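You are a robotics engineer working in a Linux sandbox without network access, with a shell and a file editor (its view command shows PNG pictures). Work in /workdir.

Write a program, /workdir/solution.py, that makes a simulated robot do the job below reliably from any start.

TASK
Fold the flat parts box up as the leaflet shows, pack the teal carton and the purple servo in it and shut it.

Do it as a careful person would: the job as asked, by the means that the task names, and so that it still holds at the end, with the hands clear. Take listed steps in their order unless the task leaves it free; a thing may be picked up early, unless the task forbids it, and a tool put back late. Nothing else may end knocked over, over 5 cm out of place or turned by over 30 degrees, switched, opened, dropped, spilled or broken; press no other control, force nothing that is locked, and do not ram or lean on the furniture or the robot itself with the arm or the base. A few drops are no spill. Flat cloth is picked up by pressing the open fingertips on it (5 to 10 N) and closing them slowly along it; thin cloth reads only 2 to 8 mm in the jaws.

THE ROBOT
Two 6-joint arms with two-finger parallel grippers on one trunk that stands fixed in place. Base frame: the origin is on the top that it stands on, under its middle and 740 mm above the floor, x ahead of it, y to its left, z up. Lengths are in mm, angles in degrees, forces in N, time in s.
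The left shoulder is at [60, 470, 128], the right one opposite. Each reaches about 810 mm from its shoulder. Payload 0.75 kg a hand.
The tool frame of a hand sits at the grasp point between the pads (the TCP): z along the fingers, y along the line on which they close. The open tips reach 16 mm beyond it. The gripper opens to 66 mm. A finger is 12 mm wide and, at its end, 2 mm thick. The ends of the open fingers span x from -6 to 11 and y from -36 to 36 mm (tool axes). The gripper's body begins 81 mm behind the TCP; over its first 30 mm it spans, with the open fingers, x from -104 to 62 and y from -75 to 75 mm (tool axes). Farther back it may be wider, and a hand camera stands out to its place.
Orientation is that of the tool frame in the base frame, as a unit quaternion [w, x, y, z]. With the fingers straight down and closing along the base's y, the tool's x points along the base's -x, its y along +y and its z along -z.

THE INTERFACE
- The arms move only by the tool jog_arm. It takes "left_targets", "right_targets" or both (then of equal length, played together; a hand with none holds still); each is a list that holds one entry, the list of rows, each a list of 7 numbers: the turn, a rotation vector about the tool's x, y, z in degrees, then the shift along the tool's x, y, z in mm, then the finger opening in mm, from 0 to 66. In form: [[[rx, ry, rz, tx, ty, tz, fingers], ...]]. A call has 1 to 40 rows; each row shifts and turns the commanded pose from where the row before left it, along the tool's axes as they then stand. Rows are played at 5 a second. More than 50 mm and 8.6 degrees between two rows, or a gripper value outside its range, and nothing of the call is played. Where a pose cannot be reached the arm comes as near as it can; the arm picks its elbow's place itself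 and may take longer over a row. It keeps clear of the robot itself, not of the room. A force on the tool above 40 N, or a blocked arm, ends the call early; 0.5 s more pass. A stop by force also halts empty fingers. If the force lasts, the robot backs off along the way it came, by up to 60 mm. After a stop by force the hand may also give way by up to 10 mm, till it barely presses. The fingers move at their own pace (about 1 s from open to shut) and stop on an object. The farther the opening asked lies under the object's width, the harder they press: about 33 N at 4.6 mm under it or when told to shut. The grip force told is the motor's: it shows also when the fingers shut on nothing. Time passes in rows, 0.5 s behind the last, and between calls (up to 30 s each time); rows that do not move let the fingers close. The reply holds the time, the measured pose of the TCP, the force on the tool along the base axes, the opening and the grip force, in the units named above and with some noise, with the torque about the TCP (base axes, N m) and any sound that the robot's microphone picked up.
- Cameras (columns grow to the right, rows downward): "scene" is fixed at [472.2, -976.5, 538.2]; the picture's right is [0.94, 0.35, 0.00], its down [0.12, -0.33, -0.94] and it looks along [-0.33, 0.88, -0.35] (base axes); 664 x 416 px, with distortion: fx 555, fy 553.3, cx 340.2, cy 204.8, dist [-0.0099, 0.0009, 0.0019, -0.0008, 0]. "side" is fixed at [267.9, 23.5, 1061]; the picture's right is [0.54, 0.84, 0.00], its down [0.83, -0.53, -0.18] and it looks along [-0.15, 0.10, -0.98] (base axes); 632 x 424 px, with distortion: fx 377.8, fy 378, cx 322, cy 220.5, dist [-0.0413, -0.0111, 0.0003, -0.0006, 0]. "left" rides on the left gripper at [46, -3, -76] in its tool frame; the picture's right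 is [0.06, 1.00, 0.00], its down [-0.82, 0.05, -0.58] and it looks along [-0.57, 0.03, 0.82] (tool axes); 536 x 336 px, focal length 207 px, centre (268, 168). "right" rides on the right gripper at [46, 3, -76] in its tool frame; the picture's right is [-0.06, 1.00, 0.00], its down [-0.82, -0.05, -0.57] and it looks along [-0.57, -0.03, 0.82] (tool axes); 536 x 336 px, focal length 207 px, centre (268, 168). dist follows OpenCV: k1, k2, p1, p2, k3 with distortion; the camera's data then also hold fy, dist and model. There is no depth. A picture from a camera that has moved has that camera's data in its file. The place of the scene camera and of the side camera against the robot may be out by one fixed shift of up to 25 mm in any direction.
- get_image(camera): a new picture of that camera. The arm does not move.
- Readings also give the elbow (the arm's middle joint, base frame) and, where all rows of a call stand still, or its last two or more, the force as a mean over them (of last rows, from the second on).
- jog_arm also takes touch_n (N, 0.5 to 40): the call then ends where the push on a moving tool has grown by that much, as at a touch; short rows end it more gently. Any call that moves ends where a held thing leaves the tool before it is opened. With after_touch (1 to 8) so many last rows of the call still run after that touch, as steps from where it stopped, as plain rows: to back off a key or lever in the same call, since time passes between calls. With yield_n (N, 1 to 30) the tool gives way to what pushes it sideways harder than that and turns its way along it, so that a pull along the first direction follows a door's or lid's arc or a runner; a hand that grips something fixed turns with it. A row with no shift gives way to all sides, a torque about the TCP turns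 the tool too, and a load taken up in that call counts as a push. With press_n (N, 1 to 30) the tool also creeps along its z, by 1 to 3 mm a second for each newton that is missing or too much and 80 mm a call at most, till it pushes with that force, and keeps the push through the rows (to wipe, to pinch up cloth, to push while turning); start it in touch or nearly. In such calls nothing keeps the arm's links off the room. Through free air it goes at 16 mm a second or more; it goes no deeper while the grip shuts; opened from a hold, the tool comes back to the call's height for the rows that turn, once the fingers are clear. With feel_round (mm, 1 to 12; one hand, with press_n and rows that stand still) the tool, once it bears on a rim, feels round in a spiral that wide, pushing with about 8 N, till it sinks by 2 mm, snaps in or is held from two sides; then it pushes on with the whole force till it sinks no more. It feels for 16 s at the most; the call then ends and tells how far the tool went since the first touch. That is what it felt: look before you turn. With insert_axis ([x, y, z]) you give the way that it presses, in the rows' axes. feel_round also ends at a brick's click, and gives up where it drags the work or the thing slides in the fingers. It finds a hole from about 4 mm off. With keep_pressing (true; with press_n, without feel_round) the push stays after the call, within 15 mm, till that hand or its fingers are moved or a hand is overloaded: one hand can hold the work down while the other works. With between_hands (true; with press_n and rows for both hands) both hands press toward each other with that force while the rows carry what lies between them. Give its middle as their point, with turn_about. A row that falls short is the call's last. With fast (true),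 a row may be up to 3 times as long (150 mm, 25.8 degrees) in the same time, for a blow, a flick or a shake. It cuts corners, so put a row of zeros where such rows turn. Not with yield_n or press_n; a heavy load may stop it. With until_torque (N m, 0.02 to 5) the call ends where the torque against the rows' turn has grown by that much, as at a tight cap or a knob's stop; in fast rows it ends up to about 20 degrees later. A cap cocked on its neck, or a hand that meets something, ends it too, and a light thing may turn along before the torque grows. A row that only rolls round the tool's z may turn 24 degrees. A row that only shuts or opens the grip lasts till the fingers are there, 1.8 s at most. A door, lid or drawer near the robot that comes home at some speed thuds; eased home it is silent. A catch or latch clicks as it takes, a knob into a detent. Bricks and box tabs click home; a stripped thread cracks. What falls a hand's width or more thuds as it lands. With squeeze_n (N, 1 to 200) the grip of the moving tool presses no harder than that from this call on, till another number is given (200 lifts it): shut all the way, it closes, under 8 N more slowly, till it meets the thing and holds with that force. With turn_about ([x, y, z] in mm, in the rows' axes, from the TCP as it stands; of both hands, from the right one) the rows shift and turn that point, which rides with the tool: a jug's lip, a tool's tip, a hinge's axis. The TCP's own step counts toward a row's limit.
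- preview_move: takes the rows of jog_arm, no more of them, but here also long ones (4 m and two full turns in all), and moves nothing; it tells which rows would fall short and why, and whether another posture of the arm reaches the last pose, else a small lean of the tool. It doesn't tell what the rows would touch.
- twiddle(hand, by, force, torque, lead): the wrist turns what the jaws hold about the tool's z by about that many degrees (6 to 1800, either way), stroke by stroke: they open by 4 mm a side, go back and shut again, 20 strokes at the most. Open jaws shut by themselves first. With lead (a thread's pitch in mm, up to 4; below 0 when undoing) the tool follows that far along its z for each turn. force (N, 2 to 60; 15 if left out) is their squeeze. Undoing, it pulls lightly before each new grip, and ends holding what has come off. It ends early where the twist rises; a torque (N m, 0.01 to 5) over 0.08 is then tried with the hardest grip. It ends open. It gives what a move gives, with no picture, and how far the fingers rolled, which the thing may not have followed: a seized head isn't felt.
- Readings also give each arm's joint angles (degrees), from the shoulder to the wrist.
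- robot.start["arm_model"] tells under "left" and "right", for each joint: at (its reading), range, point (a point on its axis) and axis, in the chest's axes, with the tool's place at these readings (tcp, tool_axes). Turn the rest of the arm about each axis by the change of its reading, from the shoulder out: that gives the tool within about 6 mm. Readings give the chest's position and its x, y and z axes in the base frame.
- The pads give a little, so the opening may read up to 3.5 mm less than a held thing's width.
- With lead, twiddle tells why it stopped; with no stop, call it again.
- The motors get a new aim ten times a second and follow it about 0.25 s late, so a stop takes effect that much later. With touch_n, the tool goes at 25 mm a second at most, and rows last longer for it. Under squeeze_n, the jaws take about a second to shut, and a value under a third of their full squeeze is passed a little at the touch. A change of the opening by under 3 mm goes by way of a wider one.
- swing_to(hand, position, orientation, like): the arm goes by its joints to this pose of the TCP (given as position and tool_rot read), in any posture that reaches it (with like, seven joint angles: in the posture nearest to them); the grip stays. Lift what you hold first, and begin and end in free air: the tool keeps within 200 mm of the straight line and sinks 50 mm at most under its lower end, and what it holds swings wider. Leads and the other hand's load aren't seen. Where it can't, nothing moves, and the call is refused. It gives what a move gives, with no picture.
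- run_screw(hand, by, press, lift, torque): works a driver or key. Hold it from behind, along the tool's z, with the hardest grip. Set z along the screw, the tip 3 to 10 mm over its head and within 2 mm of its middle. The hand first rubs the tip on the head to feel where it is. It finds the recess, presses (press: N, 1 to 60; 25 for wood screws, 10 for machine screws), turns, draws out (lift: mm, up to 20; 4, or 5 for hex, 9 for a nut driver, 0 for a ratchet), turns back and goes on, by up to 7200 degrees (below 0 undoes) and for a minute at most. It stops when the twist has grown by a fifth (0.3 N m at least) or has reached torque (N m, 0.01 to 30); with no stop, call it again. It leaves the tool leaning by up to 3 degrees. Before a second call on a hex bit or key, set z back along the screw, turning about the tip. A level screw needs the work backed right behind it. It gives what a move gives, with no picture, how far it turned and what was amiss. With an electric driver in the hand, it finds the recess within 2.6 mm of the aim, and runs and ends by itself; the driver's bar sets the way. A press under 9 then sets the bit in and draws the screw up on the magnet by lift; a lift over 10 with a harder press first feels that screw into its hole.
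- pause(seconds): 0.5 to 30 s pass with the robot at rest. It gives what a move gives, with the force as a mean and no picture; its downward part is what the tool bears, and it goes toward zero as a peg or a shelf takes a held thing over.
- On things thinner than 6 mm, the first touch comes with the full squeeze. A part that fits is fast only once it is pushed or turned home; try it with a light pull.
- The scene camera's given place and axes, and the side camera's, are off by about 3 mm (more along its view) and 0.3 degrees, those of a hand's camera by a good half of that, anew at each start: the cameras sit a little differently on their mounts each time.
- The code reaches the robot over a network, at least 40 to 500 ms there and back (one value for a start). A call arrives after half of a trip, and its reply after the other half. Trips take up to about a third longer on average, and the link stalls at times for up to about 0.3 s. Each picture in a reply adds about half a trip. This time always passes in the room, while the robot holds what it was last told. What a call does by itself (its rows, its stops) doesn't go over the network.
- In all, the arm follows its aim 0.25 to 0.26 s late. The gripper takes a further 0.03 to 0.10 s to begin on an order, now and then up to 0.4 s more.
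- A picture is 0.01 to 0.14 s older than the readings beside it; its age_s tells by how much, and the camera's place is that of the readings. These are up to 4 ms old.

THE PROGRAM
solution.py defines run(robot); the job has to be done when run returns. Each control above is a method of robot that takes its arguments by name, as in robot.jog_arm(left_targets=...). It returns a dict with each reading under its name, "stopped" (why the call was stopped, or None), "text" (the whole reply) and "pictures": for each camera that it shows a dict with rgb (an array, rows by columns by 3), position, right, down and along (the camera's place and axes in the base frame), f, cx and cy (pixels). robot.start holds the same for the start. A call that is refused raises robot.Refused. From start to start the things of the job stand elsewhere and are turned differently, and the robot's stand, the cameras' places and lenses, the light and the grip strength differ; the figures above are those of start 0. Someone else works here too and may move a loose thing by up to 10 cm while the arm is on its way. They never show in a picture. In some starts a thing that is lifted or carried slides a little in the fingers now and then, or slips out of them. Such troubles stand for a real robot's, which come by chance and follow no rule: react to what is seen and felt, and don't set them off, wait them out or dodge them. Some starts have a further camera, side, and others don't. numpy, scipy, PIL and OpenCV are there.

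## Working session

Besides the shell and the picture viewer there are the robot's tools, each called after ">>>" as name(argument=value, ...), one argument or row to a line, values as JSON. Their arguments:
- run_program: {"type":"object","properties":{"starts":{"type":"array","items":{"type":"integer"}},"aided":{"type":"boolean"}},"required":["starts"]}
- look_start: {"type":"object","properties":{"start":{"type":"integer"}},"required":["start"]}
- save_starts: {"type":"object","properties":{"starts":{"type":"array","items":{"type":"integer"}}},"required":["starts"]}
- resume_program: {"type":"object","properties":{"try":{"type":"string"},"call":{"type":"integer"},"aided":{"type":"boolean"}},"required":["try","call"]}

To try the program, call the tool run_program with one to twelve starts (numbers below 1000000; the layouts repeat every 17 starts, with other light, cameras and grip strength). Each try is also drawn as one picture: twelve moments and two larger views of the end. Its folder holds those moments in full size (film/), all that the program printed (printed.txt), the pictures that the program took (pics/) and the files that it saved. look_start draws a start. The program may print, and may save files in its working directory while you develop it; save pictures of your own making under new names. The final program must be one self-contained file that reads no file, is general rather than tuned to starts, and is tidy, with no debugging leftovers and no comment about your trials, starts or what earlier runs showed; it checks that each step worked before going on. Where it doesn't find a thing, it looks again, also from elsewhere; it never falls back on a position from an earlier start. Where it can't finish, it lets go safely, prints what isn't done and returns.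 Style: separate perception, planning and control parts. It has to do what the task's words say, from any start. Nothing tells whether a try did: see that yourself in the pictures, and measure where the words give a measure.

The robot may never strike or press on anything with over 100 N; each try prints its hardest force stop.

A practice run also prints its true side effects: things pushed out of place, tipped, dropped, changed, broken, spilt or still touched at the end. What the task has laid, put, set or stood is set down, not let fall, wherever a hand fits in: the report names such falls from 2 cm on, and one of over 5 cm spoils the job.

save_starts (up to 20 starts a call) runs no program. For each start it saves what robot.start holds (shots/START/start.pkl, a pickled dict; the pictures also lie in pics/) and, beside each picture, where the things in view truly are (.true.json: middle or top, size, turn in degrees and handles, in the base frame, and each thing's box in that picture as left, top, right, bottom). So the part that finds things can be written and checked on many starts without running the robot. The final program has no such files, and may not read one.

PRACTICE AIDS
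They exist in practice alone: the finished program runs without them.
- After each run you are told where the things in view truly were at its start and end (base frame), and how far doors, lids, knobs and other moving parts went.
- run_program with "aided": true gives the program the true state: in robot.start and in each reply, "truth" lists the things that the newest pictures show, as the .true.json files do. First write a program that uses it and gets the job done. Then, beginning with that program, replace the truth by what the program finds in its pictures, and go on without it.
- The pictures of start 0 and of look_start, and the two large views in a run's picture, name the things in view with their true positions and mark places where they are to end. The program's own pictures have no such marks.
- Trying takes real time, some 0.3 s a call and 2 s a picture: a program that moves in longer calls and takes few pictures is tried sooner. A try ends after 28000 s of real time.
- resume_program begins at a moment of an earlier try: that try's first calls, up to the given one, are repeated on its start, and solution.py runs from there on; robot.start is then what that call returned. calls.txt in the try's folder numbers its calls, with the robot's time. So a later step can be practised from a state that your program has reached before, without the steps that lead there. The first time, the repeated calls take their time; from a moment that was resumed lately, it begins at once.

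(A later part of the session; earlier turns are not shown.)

```bash
cd /workdir && ls src dev tmp | head -100 && wc -l src/* && cp -r src tmp/src_086 && cat tmp/full.py && cat solution.py | head -20
```

```text
dev:
C
K
L
O
__pycache__
build.py
cam.py
dl.py
ed.py
fit0.py
hook.py
kin.py
lib.py
lp.py
mont.py
ops.py
ov.py
reg0.py
reg1.py
scan.py
t1.py
unused.py

src:
a_geometry.py
b_model.py
c_tracker.py
d_items.py
m_control.py
p_plan.py
q_pack.py
r_fold.py
s_lid.py
t_job.py

tmp:
T.npy
a.png
b.png
bench.pkl
bench.py
bk.py
built.py
c.png
comp.py
cs.py
e1.py
e2.py
e3.py
e4.py
f25.png
f44.png
final.py
final_083.py
fits.pkl
ft0.png
full.py
it0.py
it1.py
lay.py
lay2.py
m.png
m1.png
m2.png
m2.py
mv.py
old_pinch.py
rect.py
ref.pkl
ref.py
ref2.py
scene0.png
scene1.png
sh.py
sh2.py
side0.png
side1.png
src_061
src_063
src_066
src_073
src_079
src_082
src_083
src_084
sw.py
t1.py
t2.py
tips.py
tr.py
v.py
w2.py
w3.py
w4.py
wv.py
    92 src/a_geometry.py
   106 src/b_model.py
   460 src/c_tracker.py
    79 src/d_items.py
   223 src/m_control.py
   223 src/p_plan.py
   194 src/q_pack.py
   405 src/r_fold.py
   474 src/s_lid.py
    42 src/t_job.py
  2298 total
exec(open('/workdir/dev/hook.py').read())
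def run(robot):
    G['maxfails']=30; G['quiet']=1
    j=begin(robot)
    stages(j,*span()); peek(j,'scene')
exec(open('/workdir/dev/hook.py').read())
def run(robot):
    G['maxfails']=30; G['quiet']=1
    j=begin(robot)
    stages(j,*span()); peek(j,'scene')
```

```bash
cd /workdir && cat src/a_geometry.py src/b_model.py src/m_control.py
```

```text
"""Fold the flat parts box, pack the teal carton and the purple servo, and shut the lid.

Parts: geometry, box model, perception, control, planning.
Lengths are in mm, angles in degrees, forces in N.
"""
from collections import namedtuple
from contextlib import contextmanager

import cv2
import numpy as np
from scipy.ndimage import gaussian_filter1d, minimum_filter1d
from scipy.spatial.transform import Rotation

# ======================================================================================
# Geometry
# ======================================================================================

X, Y, Z = np.eye(3)
HANDS = ("left", "right")
TIP = 15.5  # from the TCP to the fingertips
OPEN = 66.0


class Unfinished(Exception):
    """A step of the job cannot be done."""


class Snag(Unfinished):
    """One attempt at a step went wrong; another may do."""


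def vec(*values):
    return np.array(values, float)


def norm(v):
    return float(np.linalg.norm(v))


def unit(v):
    return np.asarray(v, float) / np.linalg.norm(v)


def sin(degrees):
    return np.sin(np.radians(degrees))


def cos(degrees):
    return np.cos(np.radians(degrees))


def heading(v):
    return float(np.degrees(np.arctan2(v[1], v[0])))


def wrap(degrees, period=360.0):
    return (degrees + period / 2) % period - period / 2


def turn(rotation_vector):
    """The rotation matrix of a rotation vector in degrees."""
    return cv2.Rodrigues(np.radians(np.asarray(rotation_vector, float)))[0]


def rotation_vector(matrix):
    return Rotation.from_matrix(matrix).as_rotvec(degrees=True)


class Frame(namedtuple("Frame", "axes origin")):
    """A rigid placement; calling it maps points from inside it to outside."""

    def __call__(self, points):
        return np.asarray(points, float) @ self.axes.T + self.origin

    def inside(self, points):
        return (np.asarray(points, float) - self.origin) @ self.axes

    def carry(self, inner):
        return Frame(self.axes @ inner.axes, self(inner.origin))

    def relative(self, outer):
        return Frame(self.axes.T @ outer.axes, self.inside(outer.origin))


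BASE = Frame(np.eye(3), np.zeros(3))


def tool_frame(reading, hand):
    w, x, y, z = reading[hand + "_tool_rot"]
    return Frame(Rotation.from_quat([x, y, z, w]).as_matrix(), vec(*reading[hand + "_position"]))


# ======================================================================================
# Box model
#
# Box frame: origin on the table under the middle of the floor, X to the right side,
# Y towards the lid, Z up. Outlines are those of the flat blank.
# ======================================================================================

BOARD = 3.0
SIDE_X, WALL_Y, EAR_Y = 91.5, 81.5, 78.2
SIDE_EDGE, INNER_EDGE = 150.0, 202.0
LID_Y, FLAP_Y, FLAP_EDGE, WING_X = 139.5, 292.3, 341.0, 86.0

# The outline starts and ends on the hinge; `cut` lists which of its edges are free.
Panel = namedtuple("Panel", "parent outward hinge outline cut")


def build_panels():
    def across(parent, sign, near, far, widths, cut):
        a, b = widths
        outline = [(-a, sign * near), (-b, sign * far), (b, sign * far), (a, sign * near)]
        return Panel(parent, sign * Y, near, outline, cut)

    panels = {"floor": across(None, 1, -WALL_Y, WALL_Y, (SIDE_X, SIDE_X), ())}
    for s in (-1, 1):
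        side = [(SIDE_X, -EAR_Y), (SIDE_EDGE, -EAR_Y), (SIDE_EDGE, EAR_Y), (SIDE_X, EAR_Y)]
        panels["side", s] = Panel("floor", s * X, SIDE_X, [(s * x, y) for x, y in side], (1,))
        for t in (-1, 1):
            ear = [(93.5, EAR_Y), (93.5, 137), (138, 137), (148.5, 117), (148.5, EAR_Y)]
            outline = [(s * x, t * y) for x, y in ear]
            panels["ear", s, t] = Panel(("side", s), t * Y, EAR_Y, outline, range(4))
    panels["front"] = across("floor", -1, WALL_Y, 140, (SIDE_X, SIDE_X), (0, 2))
    panels["top"] = across("front", -1, 140, 146.6, (88, 88), ())
    panels["inner"] = across("top", -1, 146.6, INNER_EDGE, (88, 86), range(3))
    panels["back"] = across("floor", 1, WALL_Y, LID_Y, (SIDE_X, SIDE_X), (0, 2))
    panels["lid"] = across("back", 1, LID_Y, FLAP_Y, (WING_X, WING_X), ())
    panels["flap"] = across("lid", 1, FLAP_Y, FLAP_EDGE, (82, 71), range(3))
    for s in (-1, 1):
        wing = [(WING_X, 144), (104, 152), (123, 174), (136, 200), (136, 266), (WING_X, 284)]
        panels["wing", s] = Panel("lid", s * X, WING_X, [(s * x, y) for x, y in wing], range(5))
    return panels


PANELS = build_panels()
NAMES = list(PANELS)


def panel_frames(angles):
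    """Where each panel lies in the box frame, for a list of fold angles in NAMES order."""
    frames = {}
    for (name, panel), angle in zip(PANELS.items(), angles):
        pivot = panel.outward * panel.hinge + Z * BOARD / 2
        axes = turn(angle * vec(panel.outward[1], -panel.outward[0], 0))
        fold = Frame(axes, pivot - axes @ pivot)
        frames[name] = frames[panel.parent].carry(fold) if panel.parent else fold
    return frames


def family(name):
    """The indices of a panel and of all that hang on it."""
    members = [NAMES.index(name)]
    for child, panel in PANELS.items():
        if panel.parent == name:
            members += family(child)
    return members


def build_edges(spacing=12.0):
    """Short pieces of all creases and cut edges: middle, span, outward, panel, is-crease."""
    pieces = []
    for index, panel in enumerate(PANELS.values()):
        corners = np.array([(x, y, BOARD / 2) for x, y in panel.outline])
        lines = [(corners[i], corners[i + 1], False) for i in panel.cut]
        if panel.parent:
            lines.append((corners[-1], corners[0], True))
        for a, b, crease in lines:
            count = max(1, round(norm(b - a) / spacing))
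            outward = unit(np.cross(b - a, Z))
            outward *= np.sign(outward @ (a - corners.mean(0)))
            for i in range(count):
                pieces.append((a + (b - a) * (i + 0.5) / count, (b - a) / count, outward,
                               index, crease))
    columns = [np.array(column) for column in zip(*pieces)]
    return namedtuple("Edges", "middle span outward panel crease")(*columns)


EDGES = build_edges()


def hidden_by_panels(points, eye, frames):
    """Which points (box frame) lie behind some panel, seen from the eye."""
    hidden = np.zeros(len(points), bool)
    for name, panel in PANELS.items():
        start, ends = frames[name].inside(eye), frames[name].inside(points)
        height, heights = start[2] - BOARD / 2, ends[:, 2] - BOARD / 2
        behind = heights * np.sign(height) < -BOARD / 2 - 1
        if not behind.any():
            continue
        share = height / (height - heights[behind])
        hits = start[:2] + share[:, None] * (ends[behind, :2] - start[:2])
        corners = np.array(panel.outline)
        sides, offsets = np.roll(corners, -1, 0) - corners, hits[:, None] - corners
        cross = sides[:, 0] * offsets[..., 1] - sides[:, 1] * offsets[..., 0]
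        hidden[behind] |= (cross > 0).all(1) | (cross < 0).all(1)
    return hidden


# ======================================================================================
# Control
# ======================================================================================

# A true tool frame in the base frame and a finger opening; None keeps the one before.
Pose = namedtuple("Pose", "frame opening", defaults=(None, None))
STILL = Pose()
WRIST, REACH = 200.0, 588.0  # from the wrist to the TCP, and at most to the shoulder


class Arms:
    """Moves the hands to true poses, allowing for the errors that the tracker has seen."""

    def __init__(self, robot, tracker, reading):
        self.robot, self.tracker, self.reading = robot, tracker, reading
        self.aim = {hand: tool_frame(reading, hand) for hand in HANDS}
        self.asked = {hand: OPEN for hand in HANDS}
        self.last_shot = dict(self.aim)
        self.mount_errors = {hand: [] for hand in HANDS}
        self.pressing = {}
        self.clicks = 0
        self.shoulder = {hand: vec(*robot.start["arm_model"][hand]["point"][1]) + reading["chest position"]
                         for hand in HANDS}

    def tool(self, hand):
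        return self.tracker.true_tool(hand, tool_frame(self.reading, hand))

    def goal(self, hand):
        return self.tracker.true_tool(hand, self.aim[hand])

    def opening(self, hand):
        return self.reading[hand + "_gripper_width"]

    def force(self, hand):
        return vec(*self.reading[hand + "_ft_force"])

    def roll(self, hand, frame):
        """How far the wrist is rolled from its middle, where the camera faces the shoulder."""
        home = self.shoulder[hand] - frame(vec(0, 0, -WRIST))
        return wrap(heading(frame.axes[:, 0]) - heading(home))

    def raised(self, hand, frame, height):
        """The frame at this height, or as high as the arm reaches there."""
        wrist = frame(vec(0, 0, -WRIST)) - self.shoulder[hand]
        spare = np.sqrt(max(0.0, REACH ** 2 - wrist[:2] @ wrist[:2])) - wrist[2]
        return Frame(frame.axes, frame.origin + Z * min(height - frame.origin[2], max(spare, 0.0)))

    def rows(self, hand, poses, step, turn_step):
        """Rows that lead through the poses, and the aim and opening at their end."""
        here, opening, rows = self.aim[hand], self.asked[hand], []
        for pose in poses:
            there = here if pose.frame is None else self.tracker.read_tool(hand, pose.frame)
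            wanted = opening if pose.opening is None else float(np.clip(pose.opening, 0, OPEN))
            shift, twist = there.origin - here.origin, rotation_vector(here.axes.T @ there.axes)
            count = int(max(1, np.ceil(norm(shift) / step), np.ceil(norm(twist) / turn_step)))
            for i in range(count):
                axes = here.axes @ turn(twist * i / count)
                rows.append([*map(float, twist / count), *map(float, shift @ axes / count), wanted])
            here, opening = there, wanted
        return rows, here, opening

    def move(self, hand, poses, step=40.0, turn_step=8.0, free=False, **options):
        """Play the poses; tells whether the hand was neither stopped nor held short."""
        rows, aim, self.asked[hand] = self.rows(hand, poses, step, turn_step)
        for first in range(0, len(rows), 40):
            self.reading = self.robot.jog_arm(**{hand + "_targets": [rows[first:first + 40]]},
                                              **options)
            self.clicks += str(self.reading.get("heard")).count("click")
            if self.reading["stopped"] or "out of reach" in self.reading["text"]:
                self.aim[hand] = tool_frame(self.reading, hand)
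                for other in set(self.pressing) - {hand} if self.reading["stopped"] else ():
                    self.press_anew(other)
                return False
        lag = tool_frame(self.reading, hand).origin - aim.origin
        if "press_n" in options:
            axis = aim.axes @ options["insert_axis"]
            aim = Frame(aim.axes, aim.origin + axis * (lag @ axis + 4))
        elif free:
            aim = Frame(aim.axes, aim.origin + 0.4 * lag)
        self.aim[hand] = aim
        return True

    def reaches(self, hand, poses):
        rows = self.rows(hand, poses, 150, 30)[0]
        return "fall short" not in self.robot.preview_move(**{hand + "_targets": [rows]})["text"]

    def is_near(self, hand, frame, distance=25.0):
        offset = frame.relative(self.tool(hand))
        return norm(offset.origin) < distance and norm(rotation_vector(offset.axes)) < 12

    def travel(self, hand, pose, height=130.0):
        """Up, across and down to a pose, rolling the wrist the way that it has room for."""
        there = pose.frame
        for _ in range(2):
            here, top = self.goal(hand), max(height, there.origin[2])
            path = [Pose(self.raised(hand, here, top))] if here.origin[2] < top - 5 else []
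            rolled = self.roll(hand, there) - self.roll(hand, here)
            if abs(rolled) > 130:
                halfway = Frame(turn(rolled / 2 * Z) @ here.axes, (here.origin + there.origin) / 2)
                path.append(Pose(self.raised(hand, halfway, top)))
            path += [Pose(self.raised(hand, there, top), pose.opening), pose, STILL]
            if self.move(hand, path, step=48, free=True) or self.is_near(hand, there, 15):
                return
            if "can't take that pose" in self.reading["text"] or abs(self.reading[hand + "_joint angles"][4]) > 100:
                self.unwind(hand, self.raised(hand, there, top))
            elif "stretched" in self.reading["text"]:
                self.move(hand, [self.shifted(hand, 40 * self.homeward(hand))], step=20)
        raise Snag(f"the {hand} hand could not get to its place")

    def unwind(self, hand, frame):
        """Go to a frame by the joints, back into the arm's usual posture."""
        read = self.tracker.read_tool(hand, frame)
        x, y, z, w = map(float, Rotation.from_matrix(read.axes).as_quat())
        like = list(self.reading[hand + "_joint angles"])
        like[4:] = 0.0, 60.0, 0.0
        try:
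            self.reading = self.robot.swing_to(hand=hand, position=list(map(float, read.origin)),
                                               orientation=[w, x, y, z], like=like)
        except self.robot.Refused:
            return
        self.aim[hand] = tool_frame(self.reading, hand) if self.reading["stopped"] else read

    def lift(self, hand, height=130.0, opening=None):
        self.pressing.pop(hand, None)
        here = self.goal(hand)
        rise = max(0.0, self.raised(hand, here, height).origin[2] - here.origin[2])
        self.move(hand, [self.shifted(hand, Z * min(rise, 20)), self.shifted(hand, Z * rise, opening)],
                  step=25, free=True)

    def settle(self, hand, pose, tolerance=2.5):
        """Go to a pose in free air and take out what the soft joints leave of the way."""
        done = self.move(hand, [pose], step=25)
        for _ in range(2):
            lag = self.tool(hand).origin - pose.frame.origin
            if not done or norm(lag) < tolerance:
                break
            self.aim[hand] = Frame(self.aim[hand].axes, self.aim[hand].origin + 0.8 * lag)
            done = self.move(hand, [pose])
        if not done and not self.is_near(hand, pose.frame, 10):
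            raise Snag(f"the {hand} hand was held up on its way")

    def follow(self, hand, poses, most=(12, 12, 32), gain=0.7, step=6.0):
        """Go through the poses one by one, leading the soft arm by what it has lagged."""
        lead, most = self.goal(hand).origin - self.tool(hand).origin, vec(*most)
        for pose in poses:
            led = Frame(pose.frame.axes, pose.frame.origin + lead.clip(-most, most))
            done = self.move(hand, [Pose(led, pose.opening)], step=step, turn_step=4)
            lead = (lead.clip(-most, most) + gain * (pose.frame.origin - self.tool(hand).origin)) * done

    def relax(self, hand):
        """Command the place where the hand is, so that it stops pushing."""
        self.move(hand, [Pose(Frame(self.goal(hand).axes, self.tool(hand).origin))], step=15)

    def press(self, hand, newtons, poses, direction=-Z, **options):
        axis = self.goal(hand).axes.T @ unit(direction)
        return self.move(hand, poses, press_n=newtons, insert_axis=list(map(float, axis)), **options)

    def homeward(self, hand):
        return unit((self.shoulder[hand] - self.tool(hand).origin) * [1, 1, 0])

    def eased(self, hand, direction):
        """A push downward also shoves the tip away from the shoulder; this one does not."""
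        return direction + 0.25 * max(0.0, -direction[2]) * self.homeward(hand)

    def downward(self, hand):
        return self.eased(hand, -Z)

    def keep_pressing(self, hand, newtons, rows):
        """Press down and stay so; the push is renewed when the other hand's stop ends it."""
        self.pressing.pop(hand, None)
        if rows:
            self.press(hand, 7, [STILL] * rows, self.downward(hand))
        self.press(hand, newtons / 2, [STILL] * 2, self.downward(hand), keep_pressing=True)
        for _ in range(3):
            if not self.press(hand, newtons, [STILL] * 4, self.downward(hand), keep_pressing=True):
                newtons *= 0.75
            elif self.force(hand)[2] > 0.9 * newtons:
                break
        log('   holds', hand, newtons, ii(self.force(hand)))
        self.pressing[hand] = newtons

    def press_anew(self, hand):
        """A stop has ended the hand's push and left it sagging: right it and press again."""
        axes, newtons = self.goal(hand).axes, self.pressing.pop(hand)
        self.aim[hand] = tool_frame(self.reading, hand)
        self.press(hand, 7, [Pose(Frame(axes, self.tool(hand).origin)), STILL, STILL], self.downward(hand))
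        self.keep_pressing(hand, newtons, 0)

    def slide(self, hand, shift):
        """Draw pressing fingertips over the table, leading the soft arm until they are there."""
        def level(v):
            return v * [1, 1, 0]

        def press_towards(step):
            self.press(hand, 6, [self.shifted(hand, step), STILL], self.downward(hand), step=9)

        goal = self.tool(hand)(Z * TIP) + shift
        press_towards(level(self.tool(hand).origin - self.goal(hand).origin) + shift + 6 * unit(shift))
        for _ in range(4):
            rest = level(goal - self.tool(hand)(Z * TIP))
            if norm(rest) < 3.5:
                break
            press_towards(unit(rest) * min(norm(rest) + 2, 12))
        log('   slid', ii(shift[:2]), 'rest', ii(rest[:2]), 'lead', ii(self.goal(hand).origin - self.tool(hand).origin), ii(self.force(hand)))
        press_towards(0.8 * level(self.tool(hand).origin - self.goal(hand).origin))
        return shift - level(goal - self.tool(hand)(Z * TIP))

    def shifted(self, hand, shift, opening=None):
        goal = self.goal(hand)
        return Pose(Frame(goal.axes, goal.origin + shift), opening)

    def wait(self, seconds):
        self.reading = self.robot.pause(seconds=seconds)

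    def shot(self, hand):
        now, before = tool_frame(self.reading, hand), self.last_shot[hand]
        self.tracker.loosen_hand(hand, norm(now.origin - before.origin),
                                 norm(rotation_vector(now.axes.T @ before.axes)))
        self.last_shot[hand] = now
        picture = self.robot.get_image(camera=hand)["pictures"][hand]
        return Shot(hand, picture, self.reading, self.mount_errors[hand])
```

```bash
cd /workdir && cat src/p_plan.py src/q_pack.py src/t_job.py
```

```text
# ======================================================================================
# Planning
# ======================================================================================


class Bench:
    """Poses and moves that all steps share. The near hand is on the lid's side of the box,
    the far hand on the side of the front wall."""

    def __init__(self, robot, reading):
        self.tracker = Tracker()
        self.arms = Arms(robot, self.tracker, reading)
        self.near, self.far = HANDS
        self.lane = 1.0  # the sign of y on the near hand's half of the table
        self.sightings = {}
        self.carried = None
        self.grip_height = 0.0  # of the near fingertips on the side that they hold
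        self.flap_rest = 0.0  # the angle to which the lid's flap springs back
        self.hinge_held = False

    # ---- poses in the box frame

    def axes(self, hand, lean_x=0.0, lean_y=0.0, roll=0.0):
        """Tool axes whose body leans towards +X and +Y; unrolled, it closes along X."""
        home = 1 if hand == self.near else -1
        upright = np.column_stack([home * Y, home * X, -Z])
        return turn([-lean_y, lean_x, 0]) @ turn(roll * Z) @ upright

    def across(self, hand, lean_y=0.0):
        """Tool axes that close along Y, with the gripper's bracket away from the mast."""
        home = 1 if hand == self.near else -1
        return self.axes(hand, 0, lean_y, 90 * home * self.lane)

    def at(self, tip, axes, opening, towards=None, frame=None):
        """The pose that has the fingertips at a point of the box frame: their middle, or
        the one finger that lies in the direction `towards`."""
        finger = 0 if towards is None else np.sign(axes[:, 1] @ towards)
        tool = Frame(axes, np.asarray(tip, float) - axes @ vec(0, finger * opening / 2, TIP))
        return Pose((frame or self.tracker.box()).carry(tool), opening)

    def view(self, hand, x, y, z=100, lean_y=0.0):
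        return lambda: self.at((x, y, z), self.axes(hand, 0, lean_y), OPEN)

    def on_panel(self, name, point, **folds):
        """Where a point of the flat blank lies in the box frame with these folds changed."""
        angles = [folds.get(each, self.tracker.angle(each)) for each in NAMES]
        return panel_frames(angles)[name](point)

    def riding(self, name, tip, axes, opening, folds):
        """A pose that rides on a panel, given in the flat blank, with these folds changed."""
        angles = [folds.get(each, self.tracker.angle(each)) for each in NAMES]
        return self.at(tip, axes, opening, frame=self.tracker.box().carry(panel_frames(angles)[name]))

    def tip(self, hand, towards=None):
        tool = self.tracker.box().relative(self.arms.tool(hand))
        finger = 0 if towards is None else np.sign(tool.axes[:, 1] @ towards)
        return tool(vec(0, finger * self.arms.opening(hand) / 2, TIP))

    def station(self, x, y):
        """A place for the box, with its lid towards the near arm."""
        return Frame(turn((90 - self.lane * 90) * Z), vec(x, self.lane * y, 0))

    def askew(self, station):
        return wrap(heading(station.axes[:, 0]) - self.tracker.state[5])

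    def overview(self, hand, x=130, y=250, z=195):
        """A pose that looks down on the hand's own half of the table."""
        side = 1 if hand == "left" else -1
        axes = turn(side * 8 * X) @ np.column_stack([side * Y, side * X, -Z])
        return self.at((x, side * y, z), axes, OPEN, frame=BASE)

    # ---- looking

    def is_packed(self, item):
        x, y, _ = self.tracker.box().inside(self.sightings[item.name].place)
        return abs(x) < 80 and abs(y) < 72

    def look(self, hand):
        held = self.arms.pressing or self.arms.asked[self.near] == 0 or self.hinge_held
        return self.tracker.correct(self.arms.shot(hand), loose=not held)

    def look_again(self, hand):
        """The box was not recognised: look from higher up and farther back."""
        back = self.tracker.box().axes @ (Y if hand == self.near else -Y)
        for _ in range(3):
            goal = self.arms.goal(hand)
            higher = self.arms.raised(hand, goal, goal.origin[2] + 45)
            self.arms.move(hand, [Pose(higher), Pose(Frame(goal.axes, higher.origin + 25 * back), OPEN), STILL],
                           free=True)
            self.tracker.loosen_folds(4)
            if self.tracker.correct(self.arms.shot(hand), loose=True):
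                return
        raise Snag("the box is not to be seen")

    def hover(self, hand, pose, height=130.0):
        """Go to a pose that depends on where the box is, until a look from there agrees."""
        lost = False
        for _ in range(4):
            aimed = pose()
            self.arms.travel(hand, aimed, height)
            if not self.look(hand) and not lost:
                lost = True
                self.look_again(hand)
            elif norm(pose().frame.origin - aimed.frame.origin) < 30:
                return
        raise Snag("the box does not stay in one place")

    def measure(self, hand, name, views=()):
        """Look from here, then from other places, until a doubted fold's angle is clear."""
        self.look(hand)
        for view in views:
            if name not in self.tracker.votes:
                break
            self.arms.travel(hand, view(), height=100)
            self.look(hand)
        self.tracker.expect(name, self.tracker.angle(name), 4 if name in self.tracker.votes else 2)
        return self.tracker.angle(name)

    def insist(self, hand, failure, step, *arguments, attempts=3, height=130.0):
        """Repeat a step, which is told the attempt's number, until it reports success."""
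        for attempt in range(attempts):
            try:
                if step(*arguments, attempt):
                    return
            except Snag as snag:
                log('  SNAG', snag)
                if attempt == attempts - 1:
                    raise Unfinished(f"{failure}: {snag}") from snag
                if self.carried:
                    self.set_down()
                self.arms.lift(hand, height, OPEN)
                self.tracker.loosen_box(8, 2)
        raise Unfinished(failure)

    # ---- holding and moving the blank

    def park(self, hand):
        """Back to the hand's own end of the box, out of the other's way."""
        home = 1 if hand == self.near else -1
        self.arms.travel(hand, self.view(hand, 0, 150 if home > 0 else -230, 150, home * 10)())

    def hold(self, hand, x, y, axes, opening, newtons):
        """Press the blank to the table and keep it so."""
        self.hover(hand, lambda: self.at((x, y, 85), axes, OPEN))
        self.arms.move(hand, [self.at((x, y, 80), axes, opening), STILL, STILL,
                              self.at((x, y, 16), axes, opening)], step=20)
        self.arms.keep_pressing(hand, newtons, 7)
        self.tracker.loosen_box(6, 1.5)

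    def let_go(self, hand):
        if self.arms.asked[hand] == 0:
            self.arms.relax(hand)
            self.arms.move(hand, [Pose(None, 40), STILL])
        self.arms.lift(hand)
        self.tracker.loosen_box(10, 2)

    def set_down(self):
        """Lower what is held until it bears, then let it go."""
        hand, arms = self.far, self.arms
        for _ in range(3):
            before = arms.tool(hand).origin[2]
            arms.press(hand, 4, [STILL] * 6, arms.downward(hand))
            if before - arms.tool(hand).origin[2] < 2.5:
                break
        log('  set down', ii(arms.tool(hand)(Z * TIP)), ii(arms.force(hand)))
        arms.relax(hand)
        arms.move(hand, [Pose(None, arms.opening(hand) + 16), STILL, arms.shifted(hand, Z * 30)], step=10)
        self.carried = None
        arms.lift(hand, 115, OPEN)

    def drag(self, hand, station, tolerance=8):
        """Pull the box to a station under the fingertips that hold it."""
        arms, newtons = self.arms, self.arms.pressing[hand]
        shift = (station.origin - self.tracker.box().origin) * [1, 1, 0]
        if norm(shift) > tolerance:
            self.tracker.state[:3] += arms.slide(hand, shift)
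            self.tracker.loosen_box(4, 2)
            arms.keep_pressing(hand, newtons, 0)

    def nudge(self, spot, shift):
        """Draw the blank along under one fingertip of the near hand; tells how far it went.
        `shift` is asked for once the hand has had a look."""
        hand, arms = self.near, self.arms

        def finger(z):
            return self.at((*spot, z), self.axes(hand, -6 * self.lane), OPEN, -self.lane * X)

        self.hover(hand, lambda: finger(90), height=90)
        wanted = shift() * [1, 1, 0]
        if norm(wanted) < 10:
            return 0 * wanted
        arms.move(hand, [finger(14)], step=20)
        arms.press(hand, 6, [STILL] * 6, arms.downward(hand))
        moved = arms.slide(hand, wanted)
        arms.lift(hand, 90)
        return moved

    def slide_box(self, station, pivot):
        """Bring one point of the blank to where it belongs at a station."""
        for _ in range(4):
            moved = self.nudge((-25 * self.lane, 35), lambda: station(pivot) - self.tracker.box()(pivot))
            self.tracker.state[:3] += moved
            self.tracker.loosen_box(min(6, norm(moved)), min(3, norm(moved)))
            if norm((station(pivot) - self.tracker.box()(pivot))[:2]) < 12:
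                return
        raise Snag("the blank does not slide to the work place")

    def square(self, station):
        """Turn the blank about the far hand's fingertips until it lies as the station does."""
        tracker, spot = self.tracker, vec(-35 * self.lane, 110, 0)
        for _ in range(3):
            if abs(self.askew(station)) < 4.5:
                return
            self.arms.keep_pressing(self.far, 7, 0)
            pivot = self.tip(self.far) * [1, 1, 0]
            moved = self.nudge(spot[:2], lambda: (station.axes - tracker.box().axes) @ (spot - pivot))
            lever = tracker.box().axes @ (spot - pivot)
            yaw = tracker.state[5] + wrap(heading(lever + moved) - heading(lever))
            tracker.place_box(*(tracker.box()(pivot) - turn(yaw * Z) @ pivot)[:2], yaw, 8, 3)
            self.hover(self.near, self.view(self.near, 0, 70), height=100)
            log('   squared', ii(tracker.state[[0, 1, 5]]), true_box())


class Packing(Bench):
    """Finding the things, and moving the two items with the far hand."""

    def survey(self):
        """Find the blank; the half of the table that it lies on gives each hand its part."""
        tracker = self.tracker
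        for view in ((130, 250, 195), (90, 300, 230), (190, 200, 230)):
            for hand in sorted(HANDS, key=lambda each: abs(self.arms.tool(each).origin[1])):
                self.arms.travel(hand, self.overview(hand, *view))
            shots, fits = {hand: self.arms.shot(hand) for hand in HANDS}, {}
            for hand, side in zip(HANDS, (1, -1)):
                yaws = 90 - side * 90 + np.arange(-56, 57, 4)
                fits[hand] = tracker.fit_anywhere(shots[hand], vec(110, side * 190, 0), 161, yaws)
            self.near, self.far = sorted(HANDS, key=lambda each: -fits[each].score)
            log('  survey', [(h, ii(f.state[[0, 1, 5]]), ii(f[:2])) for h, f in fits.items()])
            if fits[self.near].score > 25:
                break
        else:
            raise Unfinished("the flat box is not to be seen")
        self.lane = 1.0 if self.near == "left" else -1.0
        tracker.adopt(shots[self.near], fits[self.near])
        for item in (CARTON, SERVO):
            if not any(self.spot(shots[hand], item) for hand in (self.far, self.near)):
                self.seek(item)

    def spot(self, shot, item, level=0.0):
        """Note where a picture shows the item; tells whether it does."""
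        found = find_item(shot, self.tracker.camera(shot), item, vec(100, -self.lane * 130, 0), 300, level)
        log('  spot', item.name, found and (ii([*found.place[:2], found.yaw]), round(found.quality, 2)), true_item(shot, item))
        if found:
            self.sightings[item.name] = found
        return bool(found)

    def seek(self, item):
        """Look for the item from several places."""
        for view in ((130, 250, 170), (60, 270, 170), (170, 150, 170), (110, 330, 170), (200, 60, 170)):
            self.arms.travel(self.far, self.overview(self.far, *view), height=150)
            if self.spot(self.arms.shot(self.far), item):
                return
        raise Unfinished(f"the {item.name} is not to be seen")

    def grips(self, item):
        """Ways to take the item, as turns from its own yaw, the roomiest first."""
        def awkwardness(way):
            tool = self.grip(item, way, 3).frame
            corners = tool([(-104, 0, -96), (62, 0, -96), (0, 75, -96), (0, -75, -96)])
            room = np.linalg.norm(corners[:, :2], axis=1).min()
            rolled = abs(self.arms.roll(self.far, tool))
            return rolled / 4 + 3 * max(0, rolled - 150) + 3 * max(0, 70 - room) + (60 if way % 180 else 0)

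        return sorted(range(0, 360, 180 if item is CARTON else 90), key=awkwardness)

    def grip(self, item, way, height):
        """The open hand over the item; close to the mast it leans away from that."""
        place, yaw, _ = self.sightings[item.name]
        level = turn((yaw + way) * Z)
        lean = unit(place * [1, 1, 0]) @ level * np.interp(norm(place[:2]), (110, 180), (16, 0))
        axes = level @ turn([-np.clip(lean[1], -5, 5), lean[0], 0]) @ np.column_stack([X, -Y, -Z])
        return self.at(place + Z * height, axes, OPEN, frame=BASE)

    def line_up(self, item, attempt):
        """Bring the open fingers right over the item, looking again at each step."""
        hand, arms, height, last = self.far, self.arms, 80, None
        for _ in range(7):
            ways = self.grips(item)
            way = ways[attempt // 2 % len(ways)]
            if last is not None and height < 50:
                way = min(ways, key=lambda each: abs(wrap(self.sightings[item.name].yaw + each - last)))
            aimed, last = self.grip(item, way, height), self.sightings[item.name].yaw + way
            if height > 50:
                arms.travel(hand, aimed, height=115)
            else:
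                arms.settle(hand, aimed)
            if not self.spot(arms.shot(hand), item):
                self.seek(item)
                height = 80
                continue
            way = min(ways, key=lambda each: abs(wrap(self.sightings[item.name].yaw + each - last)))
            miss = arms.tool(hand).relative(self.grip(item, way, height).frame)
            off, turned = norm(miss.origin[:2]), norm(rotation_vector(miss.axes))
            if height < 50 and abs(miss.origin[1]) < 4 and off < 8 and turned < 7:
                return way
            height = 34 if off < 40 and turned < 40 else 80
        raise Snag(f"the hand does not line up with the {item.name}")

    def pick_up(self, item, attempt):
        """Take the item; gives the tool's place in the item's frame."""
        hand, arms = self.far, self.arms
        way = self.line_up(item, attempt)
        arms.move(hand, [self.grip(item, way, 10)], step=10)
        arms.press(hand, 3, [STILL] * 8)
        table = arms.tool(hand)(Z * TIP)[2]
        log('  touch', round(table))
        if table > 14:
            raise Snag(f"a finger came down on the {item.name}")
        arms.move(hand, [arms.shifted(hand, Z * 3), Pose(None, 0), STILL])
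        if not self.has_hold():
            raise Snag(f"the fingers missed the {item.name}")
        self.carried = item
        place, yaw, _ = self.sightings[item.name]
        lying = Frame(turn((yaw + way) * Z), place)
        held = lying.relative(arms.tool(hand))
        return Frame(held.axes, held.origin - vec(0, held(Z * TIP)[1], held(Z * TIP)[2] - 3))

    def has_hold(self):
        return 12 < self.arms.opening(self.far) < 60

    def carry(self, poses):
        self.arms.move(self.far, poses + [STILL], step=22, turn_step=7)
        if not self.has_hold():
            name, self.carried = self.carried.name, None
            raise Snag(f"the {name} slipped out of the fingers")

    def carry_to(self, held, place, height):
        """Take what is held to this height over a place, rising on the way."""
        hand, arms = self.far, self.arms
        here, there = arms.goal(hand), Frame(place.axes, place.origin + Z * height).carry(held)
        rolled = arms.roll(hand, there) - arms.roll(hand, here)
        halfway = (here.origin + there.origin) / 2 * [1, 1, 0] + Z * there.origin[2]
        up = there.origin[2] - here.origin[2] if self.is_by_tray(here.origin) else min(height, 36)
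        self.carry([arms.shifted(hand, Z * up), Pose(Frame(turn(rolled / 2 * Z) @ here.axes, halfway)), Pose(there)])

    def is_by_tray(self, point):
        return self.tracker.angle("front") > 45 and self.tracker.box().inside(point)[1] > -230

    def is_in_the_way(self, item):
        return -self.lane * self.sightings[item.name].place[1] < 140

    def free_place(self, item):
        """A bare spot between the mast and the far arm, away from the other item."""
        own = self.sightings[item.name].place
        other = self.sightings[(SERVO if item is CARTON else CARTON).name].place
        places = [vec(x, -self.lane * y, 0) for x in range(15, 91, 15) for y in range(175, 296, 15)]
        return min(places, key=lambda place: norm(place - own) + 0.7 * abs(place[0] - 75)
                   + 10 * max(0, 110 - norm(place - other)))

    def put_aside(self, item, attempt):
        hand, arms = self.far, self.arms
        arms.travel(hand, self.grip(item, self.grips(item)[attempt // 2 % 2], 80), height=115)
        if not self.spot(arms.shot(hand), item):
            self.seek(item)
        if self.is_in_the_way(item):
            held = self.pick_up(item, attempt)
            place = Frame(self.station(0, 0).axes @ turn(-90 * Z), self.free_place(item))
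            self.carry_to(held, place, 36)
            self.carry([Pose(Frame(place.axes, place.origin + Z * 9).carry(held))])
            self.set_down()
            if not self.spot(arms.shot(hand), item):
                self.seek(item)
        return not self.is_in_the_way(item)

    def clear_work_place(self):
        for item in sorted((CARTON, SERVO), key=lambda each: -abs(self.sightings[each.name].place[1])):
            if -self.lane * self.sightings[item.name].place[1] < 175:
                self.insist(self.far, f"the {item.name} could not be put aside", self.put_aside, item, attempts=5)
        self.arms.travel(self.far, self.overview(self.far, 190, 250, 170))

    def look_into_tray(self, item):
        shot = self.arms.shot(self.far)
        self.tracker.correct(shot, loose=True)
        return self.spot(shot, item, BOARD) and self.is_packed(item)

    def pack_item(self, item, x, attempt):
        hand, arms = self.far, self.arms
        if attempt:
            arms.travel(hand, self.at((0, -10, 110), self.across(hand), OPEN))
            if self.look_into_tray(item):
                return True
            self.seek(item)
        held = self.pick_up(item, attempt)

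        def place():
            return self.tracker.box().carry(Frame(self.across(hand) @ np.diag([1, -1, -1]), vec(x, -6, BOARD)))

        def over(height):
            return Pose(Frame(place().axes, place().origin + Z * height).carry(held))

        self.carry_to(held, place(), 104)
        for _ in range(3):
            aimed = place().origin
            self.look(hand)
            if norm(place().origin - aimed) < 30:
                break
            self.carry([over(104)])
        arms.settle(hand, over(76), tolerance=4)
        self.carry([over(10)])
        self.set_down()
        return self.look_into_tray(item)

    def pack(self):
        for item, x in ((CARTON, -32), (SERVO, 47)):
            self.insist(self.far, f"the {item.name} is not packed", self.pack_item, item, self.lane * x, attempts=6)


class Job(Packing, Folding, Closing):
    def steps(self):
        return [("find the box and the two items", self.survey),
                ("clear the work place", self.clear_work_place),
                ("fold the sides up", self.fold_sides),
                ("turn the back ears in", self.fold_back_ears),
                ("turn the front ears in", self.fold_front_ears),
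                ("raise the front wall", self.fold_front),
                ("square the sides", self.advance),
                ("click the inner wall home", self.tuck_inner_wall),
                ("crease the back wall", self.tip_tray),
                ("raise the lid", self.raise_back_wall),
                ("fold the lid's wings", self.fold_wings),
                ("pack the carton and the servo", self.pack),
                ("fold the lid's flap", self.bend_flap),
                ("lower the lid", self.lower_lid),
                ("tuck the flap in", self.tuck_flap),
                ("shut the lid", self.shut_lid)]

    def withdraw(self):
        """Set down what is held, let go and get both hands clear."""
        if self.carried:
            self.set_down()
        for hand in HANDS:
            if self.arms.asked[hand] == 0:
                self.arms.move(hand, [Pose(None, self.arms.opening(hand) + 25), STILL])
            self.arms.lift(hand, max(170, self.arms.tool(hand).origin[2] + 40))


def run(robot):
    job = Job(robot, robot.start)
    steps = job.steps()
    for number, (title, step) in enumerate(steps):
        try:
            step()
        except (Unfinished, robot.Refused) as trouble:
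            job.withdraw()
            print(f"Stopped: {trouble}. Not done:", "; ".join(title for title, _ in steps[number:]))
            return
        print(f"{job.arms.reading['time']:4.0f} s  done: {title}")
```

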